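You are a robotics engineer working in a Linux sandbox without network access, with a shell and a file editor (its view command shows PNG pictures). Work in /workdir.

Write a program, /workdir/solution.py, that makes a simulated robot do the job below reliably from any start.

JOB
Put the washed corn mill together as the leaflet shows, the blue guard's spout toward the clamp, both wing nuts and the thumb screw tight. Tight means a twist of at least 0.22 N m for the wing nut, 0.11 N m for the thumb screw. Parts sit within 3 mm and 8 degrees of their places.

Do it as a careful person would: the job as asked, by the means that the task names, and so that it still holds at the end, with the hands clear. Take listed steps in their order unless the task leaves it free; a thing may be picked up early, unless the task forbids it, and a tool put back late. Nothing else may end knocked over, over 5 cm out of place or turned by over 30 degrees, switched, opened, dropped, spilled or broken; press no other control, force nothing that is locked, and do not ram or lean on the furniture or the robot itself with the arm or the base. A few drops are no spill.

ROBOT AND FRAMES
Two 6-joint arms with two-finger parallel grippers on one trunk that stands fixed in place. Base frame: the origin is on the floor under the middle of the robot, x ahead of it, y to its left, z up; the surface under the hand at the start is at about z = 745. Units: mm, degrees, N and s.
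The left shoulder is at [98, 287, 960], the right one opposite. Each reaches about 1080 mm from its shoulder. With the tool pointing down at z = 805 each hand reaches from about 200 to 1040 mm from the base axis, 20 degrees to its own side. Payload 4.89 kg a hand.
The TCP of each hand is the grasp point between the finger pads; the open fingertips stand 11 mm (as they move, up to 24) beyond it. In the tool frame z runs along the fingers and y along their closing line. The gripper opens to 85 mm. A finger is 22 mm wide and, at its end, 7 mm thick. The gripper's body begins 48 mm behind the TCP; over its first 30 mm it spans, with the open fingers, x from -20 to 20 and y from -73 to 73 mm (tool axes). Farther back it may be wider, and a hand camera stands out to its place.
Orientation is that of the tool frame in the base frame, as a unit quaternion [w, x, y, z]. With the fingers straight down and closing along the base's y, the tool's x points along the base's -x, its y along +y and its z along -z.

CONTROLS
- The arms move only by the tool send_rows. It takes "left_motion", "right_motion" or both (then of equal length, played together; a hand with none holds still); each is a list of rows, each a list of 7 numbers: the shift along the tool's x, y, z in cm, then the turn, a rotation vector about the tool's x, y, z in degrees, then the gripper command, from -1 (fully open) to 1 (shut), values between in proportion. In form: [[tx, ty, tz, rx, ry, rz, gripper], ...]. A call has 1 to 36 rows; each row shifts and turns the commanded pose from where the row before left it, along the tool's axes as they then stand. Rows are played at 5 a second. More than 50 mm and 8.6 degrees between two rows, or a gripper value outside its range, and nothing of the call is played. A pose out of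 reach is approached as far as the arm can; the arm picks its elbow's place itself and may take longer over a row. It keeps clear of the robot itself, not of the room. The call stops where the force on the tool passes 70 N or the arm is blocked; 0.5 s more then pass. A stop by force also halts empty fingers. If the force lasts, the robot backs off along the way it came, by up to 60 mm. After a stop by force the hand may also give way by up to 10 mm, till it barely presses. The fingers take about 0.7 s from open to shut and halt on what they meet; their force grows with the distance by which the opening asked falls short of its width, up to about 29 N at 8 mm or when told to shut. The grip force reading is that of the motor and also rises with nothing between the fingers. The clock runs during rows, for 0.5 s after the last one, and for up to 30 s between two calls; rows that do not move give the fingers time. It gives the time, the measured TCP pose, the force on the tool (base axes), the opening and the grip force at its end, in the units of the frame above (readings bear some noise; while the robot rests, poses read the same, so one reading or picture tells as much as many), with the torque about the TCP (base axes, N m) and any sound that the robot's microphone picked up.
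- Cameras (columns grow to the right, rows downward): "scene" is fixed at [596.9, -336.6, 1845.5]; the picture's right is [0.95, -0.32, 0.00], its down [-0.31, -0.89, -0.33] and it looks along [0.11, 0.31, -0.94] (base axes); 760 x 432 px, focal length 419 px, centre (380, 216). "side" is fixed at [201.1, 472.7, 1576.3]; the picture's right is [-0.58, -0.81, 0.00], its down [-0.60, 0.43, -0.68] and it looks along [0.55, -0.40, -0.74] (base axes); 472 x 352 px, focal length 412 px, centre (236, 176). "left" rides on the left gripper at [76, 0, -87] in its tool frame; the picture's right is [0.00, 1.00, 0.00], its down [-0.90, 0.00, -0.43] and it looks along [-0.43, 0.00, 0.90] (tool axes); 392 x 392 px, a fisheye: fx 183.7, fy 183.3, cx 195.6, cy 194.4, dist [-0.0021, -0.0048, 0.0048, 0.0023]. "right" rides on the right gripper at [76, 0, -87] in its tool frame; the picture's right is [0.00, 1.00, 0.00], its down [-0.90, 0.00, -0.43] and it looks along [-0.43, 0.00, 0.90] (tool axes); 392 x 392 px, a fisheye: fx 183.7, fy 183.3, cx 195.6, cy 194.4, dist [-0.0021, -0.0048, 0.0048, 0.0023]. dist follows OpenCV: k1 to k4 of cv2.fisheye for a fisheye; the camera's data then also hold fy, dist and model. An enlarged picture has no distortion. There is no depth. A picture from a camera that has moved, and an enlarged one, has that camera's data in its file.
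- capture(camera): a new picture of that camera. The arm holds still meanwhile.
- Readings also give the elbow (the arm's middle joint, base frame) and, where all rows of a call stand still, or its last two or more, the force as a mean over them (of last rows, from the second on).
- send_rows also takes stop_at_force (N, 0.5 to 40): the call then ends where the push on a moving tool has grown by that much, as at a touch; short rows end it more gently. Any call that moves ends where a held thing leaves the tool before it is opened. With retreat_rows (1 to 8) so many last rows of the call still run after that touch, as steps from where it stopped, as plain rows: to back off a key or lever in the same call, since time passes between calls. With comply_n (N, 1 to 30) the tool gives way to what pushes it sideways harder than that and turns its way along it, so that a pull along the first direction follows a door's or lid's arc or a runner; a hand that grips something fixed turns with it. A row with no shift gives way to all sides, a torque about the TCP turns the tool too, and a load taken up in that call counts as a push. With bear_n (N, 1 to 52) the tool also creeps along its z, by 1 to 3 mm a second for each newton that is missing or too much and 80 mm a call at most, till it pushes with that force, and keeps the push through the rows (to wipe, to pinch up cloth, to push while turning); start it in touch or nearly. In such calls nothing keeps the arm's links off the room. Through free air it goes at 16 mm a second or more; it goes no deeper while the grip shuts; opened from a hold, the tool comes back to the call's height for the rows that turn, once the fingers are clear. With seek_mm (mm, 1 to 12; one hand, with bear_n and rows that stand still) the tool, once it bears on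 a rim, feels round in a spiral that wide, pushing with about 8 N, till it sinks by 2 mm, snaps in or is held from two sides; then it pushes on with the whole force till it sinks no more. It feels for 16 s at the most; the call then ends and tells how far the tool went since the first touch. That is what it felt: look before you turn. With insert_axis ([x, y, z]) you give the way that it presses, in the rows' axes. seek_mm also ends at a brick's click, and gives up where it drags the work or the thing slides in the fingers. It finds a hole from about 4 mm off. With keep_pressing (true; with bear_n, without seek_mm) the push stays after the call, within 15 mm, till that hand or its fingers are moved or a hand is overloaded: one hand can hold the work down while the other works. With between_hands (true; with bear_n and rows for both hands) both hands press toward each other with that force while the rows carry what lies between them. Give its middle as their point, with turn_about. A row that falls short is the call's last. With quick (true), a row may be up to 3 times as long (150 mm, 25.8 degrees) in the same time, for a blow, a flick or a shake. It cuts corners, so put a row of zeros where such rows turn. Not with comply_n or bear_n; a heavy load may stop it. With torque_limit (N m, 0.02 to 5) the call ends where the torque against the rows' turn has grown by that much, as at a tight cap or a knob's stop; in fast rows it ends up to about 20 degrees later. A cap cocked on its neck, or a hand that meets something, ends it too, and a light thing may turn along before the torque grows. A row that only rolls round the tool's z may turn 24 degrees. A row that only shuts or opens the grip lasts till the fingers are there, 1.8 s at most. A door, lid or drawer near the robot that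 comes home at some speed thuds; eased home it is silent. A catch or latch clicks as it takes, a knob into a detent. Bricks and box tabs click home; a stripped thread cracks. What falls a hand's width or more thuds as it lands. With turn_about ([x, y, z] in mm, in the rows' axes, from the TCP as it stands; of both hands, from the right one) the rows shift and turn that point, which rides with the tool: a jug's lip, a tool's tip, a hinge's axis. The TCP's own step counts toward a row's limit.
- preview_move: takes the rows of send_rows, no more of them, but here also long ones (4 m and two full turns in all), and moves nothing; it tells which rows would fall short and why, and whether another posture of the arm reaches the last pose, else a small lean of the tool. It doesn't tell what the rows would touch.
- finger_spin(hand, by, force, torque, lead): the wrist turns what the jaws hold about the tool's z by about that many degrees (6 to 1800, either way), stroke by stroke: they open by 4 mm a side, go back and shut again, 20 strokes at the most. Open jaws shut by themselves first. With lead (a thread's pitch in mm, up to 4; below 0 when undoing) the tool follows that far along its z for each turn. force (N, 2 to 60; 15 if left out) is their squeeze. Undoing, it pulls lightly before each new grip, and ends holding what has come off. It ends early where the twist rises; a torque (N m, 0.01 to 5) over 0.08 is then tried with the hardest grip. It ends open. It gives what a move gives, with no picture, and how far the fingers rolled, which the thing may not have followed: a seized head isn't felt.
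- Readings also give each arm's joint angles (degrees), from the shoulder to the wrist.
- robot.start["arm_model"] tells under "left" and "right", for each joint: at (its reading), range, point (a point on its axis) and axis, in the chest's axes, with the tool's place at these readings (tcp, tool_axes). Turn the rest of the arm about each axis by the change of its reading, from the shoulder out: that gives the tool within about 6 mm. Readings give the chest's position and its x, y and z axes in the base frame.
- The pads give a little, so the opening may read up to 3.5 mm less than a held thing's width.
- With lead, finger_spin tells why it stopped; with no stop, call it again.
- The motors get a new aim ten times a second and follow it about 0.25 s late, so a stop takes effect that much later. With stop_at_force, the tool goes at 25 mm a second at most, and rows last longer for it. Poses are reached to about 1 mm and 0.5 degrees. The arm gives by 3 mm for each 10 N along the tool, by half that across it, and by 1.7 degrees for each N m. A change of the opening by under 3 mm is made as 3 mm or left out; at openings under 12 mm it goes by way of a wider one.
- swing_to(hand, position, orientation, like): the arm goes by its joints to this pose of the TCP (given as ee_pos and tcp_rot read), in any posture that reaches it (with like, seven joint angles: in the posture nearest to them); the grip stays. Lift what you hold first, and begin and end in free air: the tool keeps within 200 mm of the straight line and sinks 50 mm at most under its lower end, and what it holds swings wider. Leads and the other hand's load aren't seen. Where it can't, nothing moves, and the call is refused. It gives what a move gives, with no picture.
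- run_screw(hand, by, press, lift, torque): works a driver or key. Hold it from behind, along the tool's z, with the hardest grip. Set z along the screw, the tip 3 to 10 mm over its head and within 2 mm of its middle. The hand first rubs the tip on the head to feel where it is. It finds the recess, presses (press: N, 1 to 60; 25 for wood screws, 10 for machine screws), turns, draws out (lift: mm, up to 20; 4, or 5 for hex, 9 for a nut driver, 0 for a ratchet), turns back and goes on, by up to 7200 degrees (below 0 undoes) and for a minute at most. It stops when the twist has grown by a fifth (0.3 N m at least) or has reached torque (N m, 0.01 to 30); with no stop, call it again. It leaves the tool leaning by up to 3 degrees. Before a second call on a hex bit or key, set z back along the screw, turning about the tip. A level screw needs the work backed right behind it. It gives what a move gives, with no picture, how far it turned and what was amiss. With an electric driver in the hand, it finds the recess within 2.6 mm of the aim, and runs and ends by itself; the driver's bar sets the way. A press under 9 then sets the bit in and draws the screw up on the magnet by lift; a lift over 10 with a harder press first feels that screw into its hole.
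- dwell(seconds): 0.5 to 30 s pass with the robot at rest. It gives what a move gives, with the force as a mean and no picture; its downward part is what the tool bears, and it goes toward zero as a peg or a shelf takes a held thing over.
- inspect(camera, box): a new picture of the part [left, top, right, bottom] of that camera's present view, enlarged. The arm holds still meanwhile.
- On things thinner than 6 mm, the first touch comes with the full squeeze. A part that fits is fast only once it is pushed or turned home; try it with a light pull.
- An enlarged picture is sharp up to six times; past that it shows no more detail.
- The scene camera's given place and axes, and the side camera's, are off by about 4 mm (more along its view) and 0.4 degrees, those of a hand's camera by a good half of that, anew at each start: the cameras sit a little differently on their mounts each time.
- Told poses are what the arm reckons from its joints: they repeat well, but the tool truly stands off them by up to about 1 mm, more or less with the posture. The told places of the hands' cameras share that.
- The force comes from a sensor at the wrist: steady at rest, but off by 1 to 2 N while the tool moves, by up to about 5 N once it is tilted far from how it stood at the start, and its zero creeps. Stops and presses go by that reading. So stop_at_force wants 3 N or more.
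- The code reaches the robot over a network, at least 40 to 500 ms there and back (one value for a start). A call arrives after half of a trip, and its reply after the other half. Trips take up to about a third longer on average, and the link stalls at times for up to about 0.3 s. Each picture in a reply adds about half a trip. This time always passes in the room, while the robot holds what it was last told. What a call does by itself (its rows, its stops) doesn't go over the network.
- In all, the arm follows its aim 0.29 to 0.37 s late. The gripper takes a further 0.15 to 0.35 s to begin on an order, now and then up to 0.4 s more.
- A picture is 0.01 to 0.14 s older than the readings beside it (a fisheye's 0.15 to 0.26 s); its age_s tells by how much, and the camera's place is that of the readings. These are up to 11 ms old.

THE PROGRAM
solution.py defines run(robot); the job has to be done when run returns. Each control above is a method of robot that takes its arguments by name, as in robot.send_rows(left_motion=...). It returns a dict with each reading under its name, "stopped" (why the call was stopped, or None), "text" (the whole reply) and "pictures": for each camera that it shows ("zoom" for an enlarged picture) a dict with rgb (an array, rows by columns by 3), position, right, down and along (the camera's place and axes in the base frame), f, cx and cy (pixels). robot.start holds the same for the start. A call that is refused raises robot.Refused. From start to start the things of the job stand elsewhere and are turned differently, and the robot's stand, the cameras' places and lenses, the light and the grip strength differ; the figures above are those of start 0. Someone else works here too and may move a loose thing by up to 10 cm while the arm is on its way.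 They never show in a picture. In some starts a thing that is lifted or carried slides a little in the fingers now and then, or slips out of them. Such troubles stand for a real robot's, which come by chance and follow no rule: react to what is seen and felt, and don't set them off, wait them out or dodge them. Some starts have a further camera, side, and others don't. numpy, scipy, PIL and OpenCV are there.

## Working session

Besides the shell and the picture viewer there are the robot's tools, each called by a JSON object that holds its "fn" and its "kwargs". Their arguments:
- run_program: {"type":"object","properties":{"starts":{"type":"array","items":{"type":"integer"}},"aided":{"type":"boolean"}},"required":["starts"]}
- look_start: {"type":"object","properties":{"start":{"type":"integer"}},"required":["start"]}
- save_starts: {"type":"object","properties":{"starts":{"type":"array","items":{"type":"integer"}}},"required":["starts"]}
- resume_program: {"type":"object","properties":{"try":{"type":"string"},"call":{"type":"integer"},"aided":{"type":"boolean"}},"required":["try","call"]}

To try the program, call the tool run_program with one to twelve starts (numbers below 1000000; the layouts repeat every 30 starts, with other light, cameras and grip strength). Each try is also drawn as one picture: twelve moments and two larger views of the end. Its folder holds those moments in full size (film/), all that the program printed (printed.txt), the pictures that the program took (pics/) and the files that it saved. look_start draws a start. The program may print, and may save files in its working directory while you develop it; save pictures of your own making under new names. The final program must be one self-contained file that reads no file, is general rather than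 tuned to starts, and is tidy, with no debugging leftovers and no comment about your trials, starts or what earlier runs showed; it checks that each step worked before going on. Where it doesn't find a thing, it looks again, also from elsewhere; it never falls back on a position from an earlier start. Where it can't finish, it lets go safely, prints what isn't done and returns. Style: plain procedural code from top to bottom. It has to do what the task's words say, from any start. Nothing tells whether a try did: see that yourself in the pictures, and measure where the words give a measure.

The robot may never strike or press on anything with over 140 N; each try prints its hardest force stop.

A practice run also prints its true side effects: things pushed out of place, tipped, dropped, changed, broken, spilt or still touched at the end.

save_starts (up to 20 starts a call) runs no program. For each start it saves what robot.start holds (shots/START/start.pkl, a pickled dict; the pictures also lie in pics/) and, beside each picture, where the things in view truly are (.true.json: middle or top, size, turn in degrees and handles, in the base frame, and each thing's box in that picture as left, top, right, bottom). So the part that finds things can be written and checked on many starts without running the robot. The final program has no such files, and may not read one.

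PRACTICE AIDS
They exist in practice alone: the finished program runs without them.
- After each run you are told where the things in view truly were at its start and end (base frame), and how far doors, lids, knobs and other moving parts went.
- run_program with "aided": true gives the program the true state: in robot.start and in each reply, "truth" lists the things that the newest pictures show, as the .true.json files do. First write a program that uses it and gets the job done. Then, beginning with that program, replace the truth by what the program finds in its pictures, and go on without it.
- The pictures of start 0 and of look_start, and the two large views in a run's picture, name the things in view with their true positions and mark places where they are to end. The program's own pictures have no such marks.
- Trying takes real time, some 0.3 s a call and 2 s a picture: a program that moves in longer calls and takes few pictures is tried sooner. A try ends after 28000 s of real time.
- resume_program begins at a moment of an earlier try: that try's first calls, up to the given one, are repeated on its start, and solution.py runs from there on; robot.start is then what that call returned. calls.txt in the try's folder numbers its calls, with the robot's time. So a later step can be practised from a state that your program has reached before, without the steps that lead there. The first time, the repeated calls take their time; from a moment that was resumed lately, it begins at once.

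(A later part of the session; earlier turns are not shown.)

```bash
cd /workdir && ls && wc -l src/*.py tools/*.py
```

```text
pics
py
runs
shots
solution.py
src
start0
tmp
tools
  168 src/10_geom.py
  129 src/20_parts.py
  186 src/30_fit.py
  253 src/40_arm.py
  157 src/50_look.py
  208 src/55_find.py
   91 src/60_handle.py
  165 src/65_move.py
   63 src/68_body.py
   38 src/70_steps.py
   15 src/80_run.py
    6 tools/build.py
   19 tools/dev.py
   21 tools/mock.py
   15 tools/mont.py
   16 tools/pk.py
   14 tools/scans.py
  129 tools/shapefit.py
    8 tools/snaps.py
   16 tools/truth.py
   79 tools/x_aid.py
   77 tools/x_lib.py
   35 tools/x_lib2.py
 1908 total
```

```bash
cd /workdir && cat src/00* src/10_geom.py src/20_parts.py 2>/dev/null
```

```text
from itertools import islice

import cv2
import numpy as np
from scipy import ndimage
from scipy.spatial import KDTree
from scipy.spatial.distance import cdist
from scipy.spatial.transform import Rotation

STATE = {}

# ---------------------------------------------------------------- poses

X, Y, Z = np.eye(3)


def unit(v):
    return v / np.maximum(np.linalg.norm(v, axis=-1, keepdims=True), 1e-9)


def pose(at=(0, 0, 0), rot=np.eye(3)):
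    """4x4 poses from places and rotation matrices (single or stacked)."""
    at, rot = np.asarray(at, float), np.asarray(rot, float)
    T = np.zeros(np.broadcast_shapes(at.shape[:-1], rot.shape[:-2]) + (4, 4))
    T[..., :3, :3], T[..., :3, 3], T[..., 3, 3] = rot, at, 1
    return T


def shift(x=0.0, y=0.0, z=0.0):
    return pose((x, y, z))


def spin(vector):
    """Pose that turns by a rotation vector in radians."""
    vector = np.asarray(vector, float)
    rot = Rotation.from_rotvec(vector.reshape(-1, 3)).as_matrix()
    return pose(rot=rot.reshape(vector.shape[:-1] + (3, 3)))


def turn(axis, degrees):
    return spin(np.radians(np.asarray(degrees, float))[..., None] * axis)


def inv(T):
    back = np.swapaxes(T[..., :3, :3], -1, -2)
    return pose(-(back @ T[..., :3, 3:])[..., 0], back)


def carry(T, points):
    """Points moved by a pose, or by each of a stack of poses."""
    points = np.asarray(points, float)
    place = T[..., None, :3, 3] if points.ndim > 1 else T[..., :3, 3]
    return points @ np.swapaxes(T[..., :3, :3], -1, -2) + place


def about(point, T):
    """The turn T, made about a point."""
    return pose(point) @ T @ pose(-np.asarray(point))


def swing(a, b):
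    """The smallest turn that takes direction a to direction b."""
    axis = np.cross(a, b)
    if np.linalg.norm(axis) < 1e-6:
        axis = np.cross(a, X if abs(a[0]) < 0.9 else Y)
    return spin(unit(axis) * np.arccos(np.clip(unit(a) @ unit(b), -1, 1)))


def angle(a, b):
    return np.degrees(np.arccos(np.clip(np.sum(unit(a) * unit(b), -1), -1, 1)))


def heading(v):
    return np.degrees(np.arctan2(v[..., 1], v[..., 0]))


def wrap(degrees, period=360):
    return (degrees + period / 2) % period - period / 2


def rotvec(T):
    return Rotation.from_matrix(T[..., :3, :3]).as_rotvec()


# ---------------------------------------------------------------- solids


def lathe(profile, frame=np.eye(4)):
    """Rings of a turned solid. A profile point is (radius, z) or (half flats, z, sides)."""
    a = np.radians(np.arange(48) * 7.5)
    rings = []
    for r, z, *sides in profile:
        if sides:
            r = r / np.cos(wrap(a, 2 * np.pi / sides[0]))
        rings.append(np.stack([r * np.cos(a), r * np.sin(a), np.full(48, float(z))], 1))
    return carry(frame, np.array(rings))


def rod(r, z0, z1, frame=np.eye(4), bore=0.0):
    return lathe([(bore, z0), (r, z0), (r, z1), (bore, z1)], frame)


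def slab(outline, z0, z1, frame=np.eye(4)):
    """Rings of a convex outline drawn out from z0 to z1."""
    outline = np.array(outline, float)
    middle = np.broadcast_to(outline.mean(0), outline.shape)
    rings = [np.c_[xy, np.full(len(xy), float(z))]
             for xy, z in ((middle, z0), (outline, z0), (outline, z1), (middle, z1))]
    return carry(frame, np.array(rings))


def box(x0, x1, y0, y1, z0, z1, frame=np.eye(4)):
    return slab([(x0, y0), (x1, y0), (x1, y1), (x0, y1)], z0, z1, frame)


def coil(r, wire, z0, z1, turns, start=0.0):
    """Rings of a wire wound round the z axis."""
    t = np.linspace(0, 1, int(abs(turns) * 24) + 1)
    a, b = np.radians(start + 360 * turns * t)[:, None], np.radians(np.arange(18) * 20)
    size = np.where((t > 0) & (t < 1), wire, 0)[:, None]
    radius = r + size * np.cos(b)
    return np.stack([radius * np.cos(a), radius * np.sin(a),
                     (z0 + (z1 - z0) * t)[:, None] + size * np.sin(b)], -1)


def thin(points, cell):
    """One point of each occupied cell of a grid."""
    key = np.floor(points / cell).astype(np.int64) @ [1, 4096, 4096 ** 2]
    return points[np.unique(key, return_index=True)[1]]


def skin_of(solids, step):
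    """Points on the surfaces of solids, about a step apart."""
    points = []
    for rings in solids:
        for a, b in zip(rings, np.roll(rings, -1, 0)):
            a2, b2 = np.roll(a, -1, 0), np.roll(b, -1, 0)
            n = [int(np.linalg.norm(d, axis=-1).max() / step * 1.3) + 2
                 for d in (b - a, np.r_[a2 - a, b2 - b])]
            u = np.linspace(0, 1, n[0])[:, None, None, None]
            v = np.linspace(0, 1, n[1])[:, None, None]
            points.append(((a + (a2 - a) * v) * (1 - u) + (b + (b2 - b) * v) * u).reshape(-1, 3))
    return thin(np.concatenate(points), step)


def make_model(solids, step):
    """Surface points, and points along all mesh edges with the normals to both sides."""
    edges = []
    for v in solids:
        up, on = np.roll(v, -1, 0), np.roll(v, -1, 1)
        area = np.cross(on - up, np.roll(up, -1, 1) - v)
        area *= np.sign(np.sum(area * (v - v.mean((0, 1)))))
        normal = unit(area) * (np.linalg.norm(area, axis=-1, keepdims=True) > 1e-6)
        edges += [np.stack([v, end, normal, np.roll(normal, 1, k)], -2).reshape(-1, 4, 3)
                  for k, end in ((0, on), (1, up))]
    a, b, n1, n2 = np.concatenate(edges).transpose(1, 0, 2)
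    bend = angle(n1, n2)
    real = (bend > 2) & (np.linalg.norm(n1, axis=1) * np.linalg.norm(n2, axis=1) > 0.5)
    length = np.linalg.norm(b - a, axis=1) * real
    total = np.cumsum(length)
    s = np.arange(0.6 * step, total[-1], 1.2 * step)
    k = np.searchsorted(total, s)
    skin = skin_of(solids, 0.7 * step)
    middle = (skin.min(0) + skin.max(0)) / 2
    return dict(at=b[k] + unit(a - b)[k] * (total[k] - s)[:, None], along=unit(b - a)[k],
                n1=n1[k], n2=n2[k], sharp=bend[k] > 28, step=step, middle=middle,
                radius=np.linalg.norm(skin - middle, axis=1).max(),
                skin=skin, hull=thin(skin, 1.4), rough=thin(skin, 6))
# ---------------------------------------------------------------- the parts (mm; z is up as fitted)

UPRIGHT, ALONG_X, ON_EDGE = np.eye(4), turn(Y, 90), turn(X, 90)
STUDS = (78.0, -78.0)
ANY_WAY = None


def body_solids():
    """The barrel's axis is z, the hopper socket points along x and the clamp the other way."""
    half = [(34 * np.cos(a), 34 * np.sin(a)) for a in np.linspace(-1.153, 1.153, 18)]
    half += [(11, 83.6), (9.5, 87.1), (6, 88.6), (-6, 88.6), (-9.5, 87.1), (-11, 83.6)]
    level = shift(z=55) @ ALONG_X
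    return [lathe([(0, 0), (24, 0), (24, 5.7), (15.5, 9.7), (15.5, 22), (21.5, 27), (21.5, 77), (0, 77)]),
            slab(half + [(-x, -y) for x, y in half], 77, 85),
            lathe([(15.8, 55), (19, 84), (19, 85, 6), (19, 89, 6), (15.8, 89)]),
            rod(18.9, 20, 57.8, level, 13.7),
            lathe([(0, -20), (13, -20), (13, -63.5), (18, -81.5), (0, -81.5)], level),
            box(-91.2, -81.5, -34, 34, 0, 80.5), box(-140.8, -91.2, -13, 13, 0, 11),
            box(-140.8, -131.6, -13, 13, 11, 68.4),
            lathe([(0, -154), (4, -154), (4, -111), (11, -111), (11, -108), (0, -108)], level),
            rod(2.5, -26, 26, shift(-149.5, 0, 55) @ ON_EDGE),
            *[lathe([(0, 85), (3.9, 85), (3.9, 143), (2.9, 144), (0, 144)], shift(y=y)) for y in STUDS]]


def auger_solids():
    return [lathe([(0, 0), (4.9, 0), (5.9, 2), (5.9, 24.7), (13.9, 24.7), (13.9, 27.7), (9, 27.7),
                   (9, 82.8), (6, 83.8), (6, 91.4), (5.7, 91.4, 4), (5.7, 107.3, 4), (5.5, 107.3),
                   (5.5, 131), (4, 134), (0, 134)]),
            coil(11.2, 3.6, 29.7, 81.3, 3.61)]


def ring_burr_solids():
    return [lathe([(19.5, 0, 6), (27, 0), (27, 8.4), (19.5, 8.4, 6)]),
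            *[box(23, 27, -0.75, 0.75, 7, 8.9, turn(Z, a)) for a in range(0, 360, 10)]]


def yoke_solids():
    under, over = [(67, 0), (28.5, 0), (20.4, 35.9), (10, 38.4)], [(67, 7.1), (35.4, 7.1), (25.4, 45.7), (10, 48.9)]
    bar = [[(a, -7.6, b), (a, 7.6, b), (c, 7.6, d), (c, -7.6, d)] for (a, b), (c, d) in zip(under, over)]
    bar = np.array([[(67, 0, 0)] * 4, *bar, [(10, 0, 38.4)] * 4], float)
    return [rod(11.7, 36.9, 50.5, bore=3.9), *[carry(turn(Z, a), bar) for a in (90, -90)],
            *[rod(11.85, 0, 9.3, shift(y=y), 4.4) for y in STUDS]]


def wing_nut_solids():
    wing = [(7.5, 2.3), (14.1, 4.1), (19.8, 15.2), (18, 20.2), (12, 20.7), (7.5, 10.8)]
    return [rod(8.5, 0, 10.1, bore=4.2), *[slab(wing, -1.75, 1.75, turn(Z, a) @ ON_EDGE) for a in (0, 180)]]


def thumb_screw_solids():
    head = [(3.5, 23.6), (15.6, 32.9), (15.6, 41.7), (14.1, 44.6), (11.4, 46.3)]
    return [lathe([(0, 0), (2.7, 0), (3.7, 1), (3.7, 18.5), (8, 18.5), (8, 23.6), (0, 23.6)]),
            slab(head + [(-x, z) for x, z in head[::-1]], -2.15, 2.15, ON_EDGE)]


def hopper_solids():
    return [lathe([(12.2, 0), (12.4, 0), (13.4, 2), (13.4, 25.6), (17.9, 25.6), (17.9, 45), (43.2, 95.7),
                   (41.1, 95.7), (14.9, 45)])]


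def kind(solids, step, colour, fold, lies, pinches, rests=(UPRIGHT,), two_sided=False, mistakes=()):
    """fold: how many turns about z fit alike (24 for a round part). lies: the attitudes in which it may
    be found. rests: those in which it may be set down. mistakes: turns that hardly change its looks. A pinch is a point, the headings of the closing
    line, the width there, how far the tips may reach past the point, and a cost."""
    return dict(model=make_model(solids, step), colour=colour, fold=fold, lies=lies, pinches=pinches,
                rests=rests, two_sided=two_sided, mistakes=mistakes)


def tipped(*degrees, axis=X):
    return list(turn(axis, degrees))


KINDS = {
    "body": kind(body_solids(), 1.0, "steel", 1, [UPRIGHT], [((-56, 0, 55), (90,), 26, (14, 10), 0)]),
    "hopper": kind(hopper_solids(), 1.0, "blue", 24, tipped(90, 72, 180),
                   [((0, 0, 37.5), ANY_WAY, 35.8, (12, 8), 0)]),
    "yoke": kind(yoke_solids(), 1.0, "steel", 2, tipped(0, 90, axis=Y), [((0, 0, 44), (0,), 23.4, (6, 3), 0)]),
    "auger": kind(auger_solids(), 0.8, "steel", 24, [UPRIGHT, *ALONG_X @ turn(Z, np.arange(3) * 120)],
                  [((0, 0, 100), (0, 90), 11.4, (9, 6, 4), 0), ((0, 0, 100), ANY_WAY, 13, (9, 6, 4), 1.5)],
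                  ALONG_X @ turn(Z, np.arange(4) * 90), mistakes=tipped(60, 120, 180, 240, 300, axis=Z)),
    "guard": kind([rod(30.35, 0, 21.6, bore=28.3), box(-51.9, -30.5, -11.75, 11.75, 0, 18.5)], 0.6, "blue", 1,
                  [UPRIGHT],
                  [((0, 0, 11), (60, 75, 90, 105, 120), 60.7, (7, 4), 0), ((-42, 0, 10), (90,), 23.5, (6, 3), 2)],
                  mistakes=tipped(180)),
    "hub burr": kind([lathe([(6.5, 0.85, 4), (27, 0.85), (27, 5.9), (13, 10), (12.95, 19), (6.5, 19, 4)])], 0.6,
                     "steel", 4, tipped(0, 180),
                     [((0, 0, 14.5), ANY_WAY, 26, (3.5, 2), 0), ((0, 0, 3.5), ANY_WAY, 54, (8, 5, 2), 3)]),
    "ring burr": kind(ring_burr_solids(), 0.6, "steel", 6, [UPRIGHT], [((0, 0, 4.5), (0, 60, 120), 47, (3, 2), 0)],
                      mistakes=tipped(180)),
    "thumb screw": kind(thumb_screw_solids(), 0.6, "steel", 2, tipped(0, 106, 76),
                        [((0, 0, 37), (90,), 4.3, (8, 4), 0), ((0, 0, 21), ANY_WAY, 16, (5, 3), 1)], ()),
    "wing nut": kind(wing_nut_solids(), 0.6, "steel", 2, tipped(0, 90, 120),
                     [((0, 0, 5), (90,), 17, (3, 2), 0)], tipped(0, 32, -32)),
    "cup": kind([lathe([(0, 7), (6.1, 7), (6.1, 0), (12.45, 0), (12.45, 11.3), (7.5, 12.4), (0, 13)])], 0.6, "steel", 24,
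                tipped(0, 90, 180), [((0, 0, 5.5), ANY_WAY, 25, (6, 3.5, 2), 0)], tipped(0, 90)),
    "thrust ring": kind([rod(13.7, 0, 5.9, bore=6.1)], 0.6, "brass", 24, tipped(0, 90),
                        [((0, 0, 3), ANY_WAY, 27.4, (6, 2, 1), 0)], two_sided=True),
    "sleeve": kind([rod(8.9, 0.3, 29.7, bore=4.4)], 0.6, "brass", 24, tipped(0, 90),
                   [((0, 0, 15), ANY_WAY, 18, (6, 3, 0), 0)], two_sided=True),
    "spring": kind([lathe([(8.4, 1.8), (9.4, 0.8), (9.9, 0.8), (10.9, 1.8), (10.9, 11.8), (9.9, 12.8), (9.4, 12.8),
                           (8.4, 11.8)])], 0.6, "green", 24, tipped(0, 90),
                   [((0, 0, 7), ANY_WAY, 22, (5, 3), 0)], two_sided=True),
    "washer": kind([rod(11, 0.4, 3.5, bore=4.4)], 0.6, "red", 24, [UPRIGHT, shift(z=10)],
                   [((0, 0, 2), ANY_WAY, 22, (5, 1.2, 0.6), 0)], two_sided=True),
}
PAIRS = ("wing nut", "sleeve", "washer")

# Colours as log(red / green) and log(blue / green), less those of the mat.
PALETTE = {"mat": (0, 0), "wood": (-0.21, -0.22), "steel": (-0.33, 0.04), "blue": (-0.33, 0.4),
           "brass": (-0.14, -0.55), "green": (-0.6, -0.24), "red": (0.17, -0.02)}

PAD = make_model([slab([(11, -37.5), *[(7 + 4 * np.cos(a), 4 * np.sin(a) - 4) for a in np.radians(np.arange(5) * 22.5)],
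                        *[(-7 - 4 * np.sin(a), 4 * np.cos(a) - 4) for a in np.radians(np.arange(5) * 22.5)],
                        (-11, -37.5)], -6.8, 0, ON_EDGE)], 0.6)

# The bench's frame lies in the middle of the mat's top, x away from the robot.
MAT_HALF, MAT_THICK = np.array([150, 430]), 9
TABLE_TOP = 745
SCREW_STAND = shift(100, -280, 14)
MAT = make_model([box(-150, 150, -430, 430, -MAT_THICK, 0)], 6)
FIXTURES = make_model([lathe([(7, 0), (20, 0, 4), (20, 24, 4), (7, 24)], shift(100, -210)),
                       lathe([(4.5, -14), (15, -14, 4), (15, 0, 4), (4.5, 0)], SCREW_STAND),
                       *[rod(3.5, 0, 14, shift(-110, y)) for y in (330, 390)],
                       *[rod(6.5, 0, 10, shift(-110, y)) for y in (210, 270)],
                       box(-106, -64, -210, -202, 0, 29), box(-106, -98, -210, -202, 29, 39),
                       box(-72, -64, -210, -202, 29, 39), box(-122, -110, -290, -280, 0, 10),
                       box(-60, -48, -290, -280, 0, 10)], 1.0)
TRAY = make_model([box(20, 335, -720, -462, -MAT_THICK, 75)], 6)
LEAFLET = make_model([box(0, 3, -210, 210, 0, 297, turn(Y, 29.5))], 4)
```

```bash
cd /workdir && cat src/30_fit.py src/40_arm.py
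```

```text
# ---------------------------------------------------------------- fitting models to pictures


def camera_of(view):
    """Pose of a picture's camera, with the mount's measured correction."""
    return view["told"] @ STATE["mount"][view["camera"]]


def edge_distances(tone):
    """For eight directions across an edge: each pixel's distance to the nearest such edge."""
    gx, gy = (cv2.Sobel(tone, cv2.CV_32F, *order) for order in ((1, 0), (0, 1)))
    edges = cv2.Canny((gx * 250).astype(np.int16), (gy * 250).astype(np.int16), 50, 90, L2gradient=True) > 0
    across = np.degrees(np.arctan2(2 * (gx * gy).sum(-1), (gx * gx - gy * gy).sum(-1))) / 2
    return np.dstack([cv2.distanceTransform(1 - np.uint8(edges & (abs(wrap(across - a, 180)) < 20)), cv2.DIST_L2, 3)
                      for a in np.arange(8) * 22.5])


def make_view(picture, camera):
    rot = np.array([picture["right"], picture["down"], picture["along"]], float).T
    told = pose(picture["position"], Rotation.from_matrix(rot).as_matrix())
    tone = cv2.GaussianBlur(np.log(picture["rgb"].astype(np.float32) + 25), (0, 0), 0.8)
    return dict(camera=camera, told=told, f=picture["f"], c=np.array([picture["cx"], picture["cy"]]) - 0.5,
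                rgb=picture["rgb"], tone=tone, distances=edge_distances(tone), cover=np.zeros((0, 3)), fingers=None)


def project(view, points):
    local = carry(inv(camera_of(view)), points)
    return local[..., :2] / np.maximum(local[..., 2:], 1) * view["f"] + view["c"]


def in_picture(view, pixels, margin=3):
    rows, columns = (np.array(view["rgb"].shape[:2]) - 1) / 2
    return (abs(pixels[..., 0] - columns) < columns - margin) & (abs(pixels[..., 1] - rows) < rows - margin)


def values_at(image, pixels, *layer):
    column, row = (np.clip(pixels[..., k] + 0.5, 0, image.shape[1 - k] - 1).astype(int) for k in (0, 1))
    return image[(row, column, *layer)]


def unhidden(points, blockers, eye, target, cell):
    """Which points the eye sees past the blockers (surface points less than a cell apart)."""
    frame = inv(pose(eye) @ swing(Z, target - eye))
    scale = np.linalg.norm(target - eye) / cell
    p, b = carry(frame, points), carry(frame, blockers)
    b = b[b[:, 2] > 5]
    spot = p[:, :2] / p[:, 2:] * scale
    low = spot.min(0) - 2
    spot = (spot - low).astype(int)
    cells = np.floor(b[:, :2] / b[:, 2:] * scale - low).astype(int)
    depth = np.full(np.minimum(spot.max(0) + 3, 1500), 1e6, np.float32)
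    inside = np.all((cells >= 0) & (cells < depth.shape), 1)
    np.minimum.at(depth, tuple(cells[inside].T), b[inside, 2].astype(np.float32))
    depth = cv2.dilate(depth, np.ones((3, 3)))
    return p[:, 2] < depth[tuple(np.minimum(spot, np.array(depth.shape) - 1).T)] + 1.2 * cell


def past_fingers(points, eye, tool, width):
    """Which points the eye sees past the fingers and palm of a hand."""
    half = hand_boxes(width)[:5]
    low = np.concatenate([half[:, 0:6:2], half[:, [0, 3, 4]] * [1, -1, 1]])
    high = np.concatenate([half[:, 1:6:2], half[:, [1, 2, 5]] * [1, -1, 1]])
    start = carry(inv(tool), eye)
    ray = (carry(inv(tool), points) - start)[:, None] + 1e-9
    a, b = (low - start) / ray, (high - start) / ray
    enter, leave = np.minimum(a, b).max(-1), np.maximum(a, b).min(-1)
    return ~np.any((enter < leave) & (enter < 1) & (leave > 0), 1)


def outline(model, eye):
    """Indices of the model's edge points that an eye at this place in its frame sees."""
    ray = eye - model["at"]
    front1, front2 = (np.einsum("ij,ij->i", ray, model[n]) > 0 for n in ("n1", "n2"))
    k = np.flatnonzero(np.where(model["sharp"], front1 | front2, front1 != front2))
    k = k[np.abs(np.sum(unit(ray[k]) * model["along"][k], 1)) < 0.94]
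    return k[unhidden(model["at"][k], model["skin"], eye, model["middle"], model["step"])]


def seen_edges(model, T, view):
    """The part's edge points that fall in a picture and that nothing known covers."""
    eye = camera_of(view)[:3, 3]
    k = outline(model, carry(inv(T), eye))
    k = k[in_picture(view, project(view, carry(T, model["at"][k])))]
    if len(k) and view["fingers"]:
        k = k[past_fingers(carry(T, model["at"][k]), eye, *view["fingers"])]
    if len(k) and len(view["cover"]):
        k = k[unhidden(carry(T, model["at"][k]), view["cover"], eye, carry(T, model["middle"]), 2.0)]
    return k


def edge_offsets(model, T, view, k, reach):
    """For each edge point: how far (mm) the best picture edge lies to its side, and how clear it is."""
    points = carry(T, model["at"][k])
    ray = points - camera_of(view)[:3, 3]
    along = model["along"][k] @ T[:3, :3].T
    side = unit(np.cross(along, ray))
    pixel = project(view, points)
    tangent = unit(project(view, points + 0.1 * along) - pixel)
    normal = tangent[:, ::-1] * [-1, 1]
    gain = np.sum((project(view, points + 0.1 * side) - pixel) * normal, 1) / 0.1
    n = int(np.clip(2 * reach * np.median(np.abs(gain)), 3, 40)) + 2
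    steps = np.arange(-n, n + 1)
    grid = pixel[:, None] + steps[:, None] * normal[:, None]
    lines = [cv2.remap(view["tone"], (grid + d * tangent[:, None]).astype(np.float32), None,
                       cv2.INTER_LINEAR, borderMode=cv2.BORDER_REPLICATE) for d in (-2.5, 0, 2.5)]
    line = sum(lines) / 3
    slope = np.linalg.norm(line[:, 2:] - line[:, :-2], axis=-1)
    slant = np.linalg.norm(lines[2] - lines[0], axis=-1)[:, 2:-2] * 0.4
    before, here, after = slope[:, :-2], slope[:, 1:-1], slope[:, 2:]
    clear = np.clip((here - 1.5 * slant - 0.03) / 0.09, 0, 1) * ((here >= before) & (here > after))
    exact = steps[2:-2] + np.clip(0.5 * (before - after) / np.minimum(before - 2 * here + after, -1e-6), -1, 1)
    offset = exact / gain[:, None]
    spread = np.maximum(reach, 1.0 / np.abs(gain))[:, None]
    merit = clear * np.exp(-0.5 * (offset / spread) ** 2)
    best = np.arange(len(k)), np.argmax(merit * (1 + np.minimum(here, 0.5)), 1)
    return points, side, offset[best], merit[best]


def agreement(model, T, views, reach=0.3):
    """Length (mm) of the part's edges that the pictures confirm, and its share of those in view."""
    found = total = 0
    for view in views:
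        k = seen_edges(model, T, view)
        if len(k):
            found += edge_offsets(model, T, view, k, reach)[3].sum()
            total += len(k)
    return found * 1.2 * model["step"], found / max(total, 1)


def robust_step(J, gap, weight, reach):
    """Weighted least squares that pays little heed to gaps which don't fit the rest."""
    w = weight
    for _ in range(4):
        move = np.linalg.solve(J.T @ (J * w[:, None]) + 0.05 * np.eye(J.shape[1]), J.T @ (w * gap))
        w = weight / (1 + ((gap - J @ move) / (0.5 * reach)) ** 2)
    return move


def refine(model, T, views, reaches=(2, 1.4, 1, 0.7, 0.5, 0.4, 0.3), free=np.eye(6)):
    """Moves a part till its edges lie on those of the pictures.

    free: columns are the allowed motions (shift, then turn about its middle) in base axes."""
    for round_, reach in enumerate(reaches):
        if round_ % 3 == 0:
            seen = [seen_edges(model, T, view) for view in views]
        middle = carry(T, model["middle"])
        rows, gaps, weights = [np.zeros((0, 6))], [[]], [[]]
        for view, k in zip(views, seen):
            if len(k):
                points, side, offset, merit = edge_offsets(model, T, view, k, reach)
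                rows.append(np.c_[side, np.cross(points - middle, side) / model["radius"]])
                gaps.append(offset)
                weights.append(merit ** 0.5)
        move = free @ robust_step(np.concatenate(rows) @ free, np.concatenate(gaps), np.concatenate(weights), reach)
        T = pose(move[:3]) @ about(middle, spin(move[3:] / model["radius"])) @ T
    return T


def closeness(model, k, T, poses, view, spread):
    """How near (0 to 1) the edge points k come to a picture's edges, at each of some poses much like T."""
    at, along = model["at"][k], model["along"][k]
    scale = view["f"] / np.linalg.norm(carry(T, model["middle"]) - camera_of(view)[:3, 3])
    way = np.round(heading(project(view, carry(T, at + along)) - project(view, carry(T, at))) / 22.5 + 4).astype(int)
    pixels = project(view, carry(poses, at))
    gaps = values_at(view["distances"], pixels, way % 8) / (spread * scale)
    return np.where(in_picture(view, pixels), np.exp(-gaps), 0.3).mean(-1)


def jiggle(model, T, views, size):
    """Draws a pose that is about size mm off toward the pictures' edges, by random trials that close in."""
    chance = np.random.default_rng(0)
    for spread in np.geomspace(size, 0.9, 7):
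        moves = chance.normal(size=(250, 6)) * spread * np.repeat([0.6, 1 / model["radius"]], 3)
        poses, scores = T @ about_middle(model, moves), np.zeros(len(moves))
        for view in views:
            k = seen_edges(model, T, view)
            if len(k):
                scores += closeness(model, k[::len(k) // 80 + 1], T, poses, view, spread)
        T = T @ about_middle(model, moves[np.argsort(-scores)[:8]].mean(0))
    return T


def about_middle(model, moves):
    return about(model["middle"], pose(moves[..., :3]) @ spin(moves[..., 3:]))
# ---------------------------------------------------------------- the arms

HANDS = {"left": 1, "right": -1}
DOWN = pose(rot=np.diag([-1.0, 1.0, -1.0]))
UPPER_ARM, FOREARM, SIDE_STEP, WRIST_LINK, TOOL_LENGTH = 425, 392, 134, 100, 242
OPEN = 85.2


def shoulder(hand):
    return np.array([60.0, 420 * HANDS[hand], 960])


def nearer_hand(point):
    return "left" if point[1] > 0 else "right"


def joints(hand, T):
    """Pan, lift, elbow, and the tool's pitch, lean and roll (degrees) for tool poses."""
    wrist = T[..., :3, 3] - TOOL_LENGTH * T[..., :3, 2] - shoulder(hand)
    out = np.sqrt(np.maximum(wrist[..., 0] ** 2 + wrist[..., 1] ** 2 - SIDE_STEP ** 2, 1))
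    pan = np.arctan2(wrist[..., 1], wrist[..., 0]) + HANDS[hand] * np.arctan2(SIDE_STEP, out)
    M = spin(-pan[..., None] * Z) @ T @ DOWN
    pitch = np.arctan2(M[..., 0, 2], M[..., 2, 2])
    r, z = out - WRIST_LINK * np.cos(pitch), wrist[..., 2] + WRIST_LINK * np.sin(pitch)
    elbow = np.arccos(np.clip((r * r + z * z - UPPER_ARM ** 2 - FOREARM ** 2) / (2 * UPPER_ARM * FOREARM), -1, 1))
    lift = np.arctan2(r, z) - np.arctan2(FOREARM * np.sin(elbow), UPPER_ARM + FOREARM * np.cos(elbow))
    lean, roll = -np.arcsin(np.clip(M[..., 1, 2], -1, 1)), np.arctan2(M[..., 1, 0], M[..., 1, 1])
    return np.degrees(np.stack([pan, lift, elbow, pitch, lean, roll], -1))


def slack(hand, T):
    """Degrees left to the nearest joint limit or singular posture; below 0 a pose is out of reach."""
    _, lift, elbow, pitch, lean, roll = np.moveaxis(joints(hand, T), -1, 0)
    return np.min([elbow - 15, 150 - elbow, 166 - abs(roll), 68 - abs(lean), lift + elbow - pitch + 55,
                   255 - lift - elbow + pitch], 0)


def arm_at(hand, q):
    """Tool pose for joint angles, and points along the forearm and wrist."""
    pan, (lift, elbow, pitch) = turn(Z, q[0]), np.radians(q[1:4])
    upper = UPPER_ARM * np.array([np.sin(lift), 0, np.cos(lift)])
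    fore = FOREARM * np.array([np.sin(lift + elbow), 0, np.cos(lift + elbow)])
    inner = upper + fore - HANDS[hand] * SIDE_STEP * Y
    wrist = inner + WRIST_LINK * np.array([np.cos(pitch), 0, -np.sin(pitch)])
    links = shoulder(hand) + carry(pan, [upper + fore / 3, upper + fore * 2 / 3, upper + fore, inner, wrist])
    return pose(links[-1]) @ pan @ turn(Y, q[3]) @ turn(X, q[4]) @ turn(Z, q[5]) @ DOWN @ shift(z=TOOL_LENGTH), links


def tool_of(hand):
    w, x, y, z = STATE["now"][hand + "_tcp_rot"]
    return pose(STATE["now"][hand + "_ee_pos"], Rotation.from_quat([x, y, z, w]).as_matrix())


def opening_of(hand):
    return STATE["now"][hand + "_opening"]


def finger_tip(width):
    """How far the finger tips stand beyond the TCP at an opening."""
    return np.sqrt(57.15 ** 2 - (width / 2 - 5) ** 2) - 32.85


# ---------------------------------------------------------------- keeping clear of things


def hand_boxes(width):
    """The half of the gripper with y > 0, in the tool frame: x, y and z ranges, and a safety margin."""
    y, tip = width / 2, finger_tip(width)
    return np.array([(-11, 11, y, y + 7, tip - 38, tip, 0), (-7.5, 7.5, y + 7, y + 13, tip - 46, tip - 7, 0.5),
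                     (-19.5, 19.5, y / 2 + 3, y + 13, -60, tip - 39, 1), (-13.5, 13.5, y, y + 31, -70, tip - 43, 2),
                     (-20, 20, 0, 42, -100, -48, 1), (-14, 14, 0, 67, -105, -62, 3),
                     (-54, 38, 0, 15, -125, -82, 4), (-38, 38, 0, 38, -TOOL_LENGTH, -99, 4),
                     (38, 99, 0, 15, -127, -82, 5)], float)


def floor_under(points):
    """Height of the mat, or else of the table, under points."""
    local = carry(inv(STATE["bench"]), points)
    on_mat = np.all(np.abs(local[..., :2]) < MAT_HALF + 1, -1)
    return STATE["bench"][2, 3] - MAT_THICK * ~on_mat


def placed(thing, density):
    return carry(thing["pose"], thing["model"][density])


def obstacles(skip=(), near=None):
    """Points on all that stands on the bench, set closely round the place near."""
    things = [t for t in STATE["furniture"] + STATE["things"]
              if t["pose"] is not None and not t["hand"] and not any(t is s for s in skip)]
    points = [placed(t, "rough") for t in things]
    if near is not None:
        fine = np.concatenate([placed(t, "hull") for t in things])
        points.append(fine[np.linalg.norm(fine - near, axis=1) < 48])
    return np.concatenate(points)


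def headroom(T, width, load=None):
    """Least height (mm) of the hand and a load (points in the tool frame) over the bench."""
    boxes = hand_boxes(width)
    corners = np.where(np.indices((2, 2, 2)).reshape(3, 8, 1).T, boxes[:, None, 1:6:2], boxes[:, None, 0:6:2])
    corners = carry(T, np.concatenate([corners, corners * [1, -1, 1]], 1))
    least = np.min(corners[..., 2] - floor_under(corners) - boxes[:, 6:])
    return least if load is None else min(least, np.min(carry(T, load)[:, 2] - floor_under(carry(T, load))))


def clearance(hand, T, width, points, load=None):
    """Least gap (mm) between the points and the hand, its wrist and a load."""
    boxes = hand_boxes(width)
    low, high, margin = boxes[:, 0:6:2], boxes[:, 1:6:2], boxes[:, 6]
    links = arm_at(hand, joints(hand, T))[1]
    gaps = [np.min(links[:, 2] - floor_under(links)) - 70, cdist(links, points).min() - 70]
    local = (points - T[:3, 3]) @ T[:3, :3]
    local = local[np.einsum("ij,ij->i", local, local) < 290 ** 2].T.copy()
    if load is not None:
        gaps.append(np.maximum(load.min(0)[:, None] - local, local - load.max(0)[:, None]).max(0).min(initial=25))
    local[1] = np.abs(local[1])
    local = local[:, np.all((local > low.min(0)[:, None] - 25) & (local < high.max(0)[:, None] + 25), 0)]
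    for a, b, m in zip(low[..., None], high[..., None], margin):
        gaps.append(np.maximum(a - local, local - b).max(0).min(initial=25) - m)
    return min(gaps)


def room(hand, T, points):
    """Least gap to bench and points of the hand as it now is, with what it holds, at a pose."""
    width, load = opening_of(hand), load_of(hand)
    return min(headroom(T, width, load), clearance(hand, T, width, points, load))


def held_by(hand):
    return next((t for t in STATE["things"] if t["hand"] == hand), None)


def load_of(hand):
    thing = held_by(hand)
    return None if thing is None else carry(thing["grip"], thing["model"]["rough"])


# ---------------------------------------------------------------- moving


def note(reply):
    """Keeps a reply's readings. What is held rides with its hand; what slipped out lies somewhere below."""
    STATE["now"] = reply
    for thing in STATE["things"]:
        if thing["hand"]:
            thing["pose"] = tool_of(thing["hand"]) @ thing["grip"]
            if opening_of(thing["hand"]) < max(thing["width"] / 2 - 2, 0.6):
                lose(thing)
    return reply


def lose(thing):
    points = placed(thing, "rough")
    thing.update(hand=None, pose=shift(z=np.max(floor_under(points) - points[:, 2])) @ thing["pose"])


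def play(hand, poses, **options):
    """Runs the commanded pose through poses, one row each; tells whether it got to the end."""
    for k in range(0, len(poses), 36):
        way = np.array([STATE["aim"][hand], *poses[k:k + 36]])
        steps = inv(way[:-1]) @ way[1:]
        rows = np.c_[steps[:, :3, 3] / 10, np.degrees(rotvec(steps)), np.full(len(steps), STATE["grip"][hand])]
        reply = note(STATE["robot"].send_rows(**{hand + "_motion": rows.round(5).tolist()}, **options))
        STATE["aim"][hand] = tool_of(hand) if reply["stopped"] else way[-1]
        if reply["stopped"]:
            return False
    return True


def trim(hand):
    """In free air, draws the reckoned commanded pose toward the measured one, whose joints stick a little."""
    aim, tool = STATE["aim"][hand], tool_of(hand)
    off = tool[:3, 3] - aim[:3, 3]
    STATE["aim"][hand] = pose(off * (0.3 if np.linalg.norm(off) < 1.2 else 0.9)) @ aim @ spin(0.6 * rotvec(inv(aim) @ tool))


def rest(hand, rows=2, **options):
    return note(STATE["robot"].send_rows(**{hand + "_motion": [[0] * 6 + [STATE["grip"][hand]]] * rows}, **options))


def set_fingers(hand, width):
    grip = float(np.clip(1 - width / OPEN * 2, -1, 1))
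    if grip != STATE["grip"][hand]:
        STATE["grip"][hand] = grip
        rest(hand, 1)


def straight(A, B, step=45.0):
    """Poses on the straight way from A to B, no more than a row apart."""
    way, turning = B[:3, 3] - A[:3, 3], rotvec(inv(A) @ B)
    n = int(max(np.linalg.norm(way) / step, np.degrees(np.linalg.norm(turning)) / 8)) + 1
    share = np.arange(1, n + 1)[:, None] / n
    return list(pose(share * way) @ A @ spin(share * turning))


def by_joints(hand, A, B):
    """Poses on the way from A to B that turns all joints evenly, no more than a row apart."""
    a, b = joints(hand, A), joints(hand, B)
    fine = np.array([arm_at(hand, a + (b - a) * s)[0] for s in np.linspace(0, 1, 13)])
    steps = inv(fine[:-1]) @ fine[1:]
    rows = np.maximum(np.linalg.norm(steps[:, :3, 3], axis=1) / 45, np.degrees(np.linalg.norm(rotvec(steps), axis=1)) / 8)
    n = int(12 * rows.max()) + 1
    return [arm_at(hand, a + (b - a) * k / n)[0] for k in range(1, n + 1)]


def glide(hand, goal, step=45.0, **options):
    return play(hand, straight(STATE["aim"][hand], goal, step), **options)


def raised(hand, T, height):
    """The pose lifted to a height, and drawn toward the shoulder as far as its reach needs."""
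    T = shift(z=max(height - T[2, 3], 0)) @ T
    inward = unit((shoulder(hand) - T[:3, 3]) * [1, 1, 0])
    tries = pose(np.arange(0, 300, 10)[:, None] * inward) @ T
    return tries[np.argmax(slack(hand, tries) > 0)]


def route(hand, goal):
    """The lowest clear way to a goal, or None."""
    start, points = STATE["aim"][hand], obstacles()
    ends = [(T[:3, 3], room(hand, T, points)) for T in (start, goal)]

    def clear(T):
        needed = min(10, *[gap - 2.5 + 0.05 * np.linalg.norm(T[:3, 3] - at) for at, gap in ends])
        return room(hand, T, points) > needed

    for height in min(start[2, 3], goal[2, 3]) + np.array([0, 30, 60, 100, 150, 200, 260, 330, 420]):
        up, over = raised(hand, start, height), raised(hand, goal, height)
        way = [start, *straight(start, up), *by_joints(hand, up, over), *straight(over, goal)]
        way = [B for A, B in zip(way, way[1:]) if not np.allclose(A, B, atol=0.01)] or [goal]
        checks = [T for A, B in zip([start] + way, way) for T in straight(A, B, 15)]
        if slack(hand, np.array(checks)).min() > -3 and all(clear(T) for T in checks):
            return way
    return None


def travel(hand, goal):
    """Takes the hand to a goal by a clear way, with the other hand out of the way."""
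    park("right" if hand == "left" else "left")
    way = route(hand, goal)
    STATE["parked"].discard(hand)
    if way is None or not play(hand, way + [goal]):
        return False
    trim(hand)
    return True


def park(hand):
    if hand not in STATE["parked"]:
        way = route(hand, pose((480, 560 * HANDS[hand], 1020)) @ DOWN)
        if way is not None and play(hand, way):
            STATE["parked"].add(hand)
```

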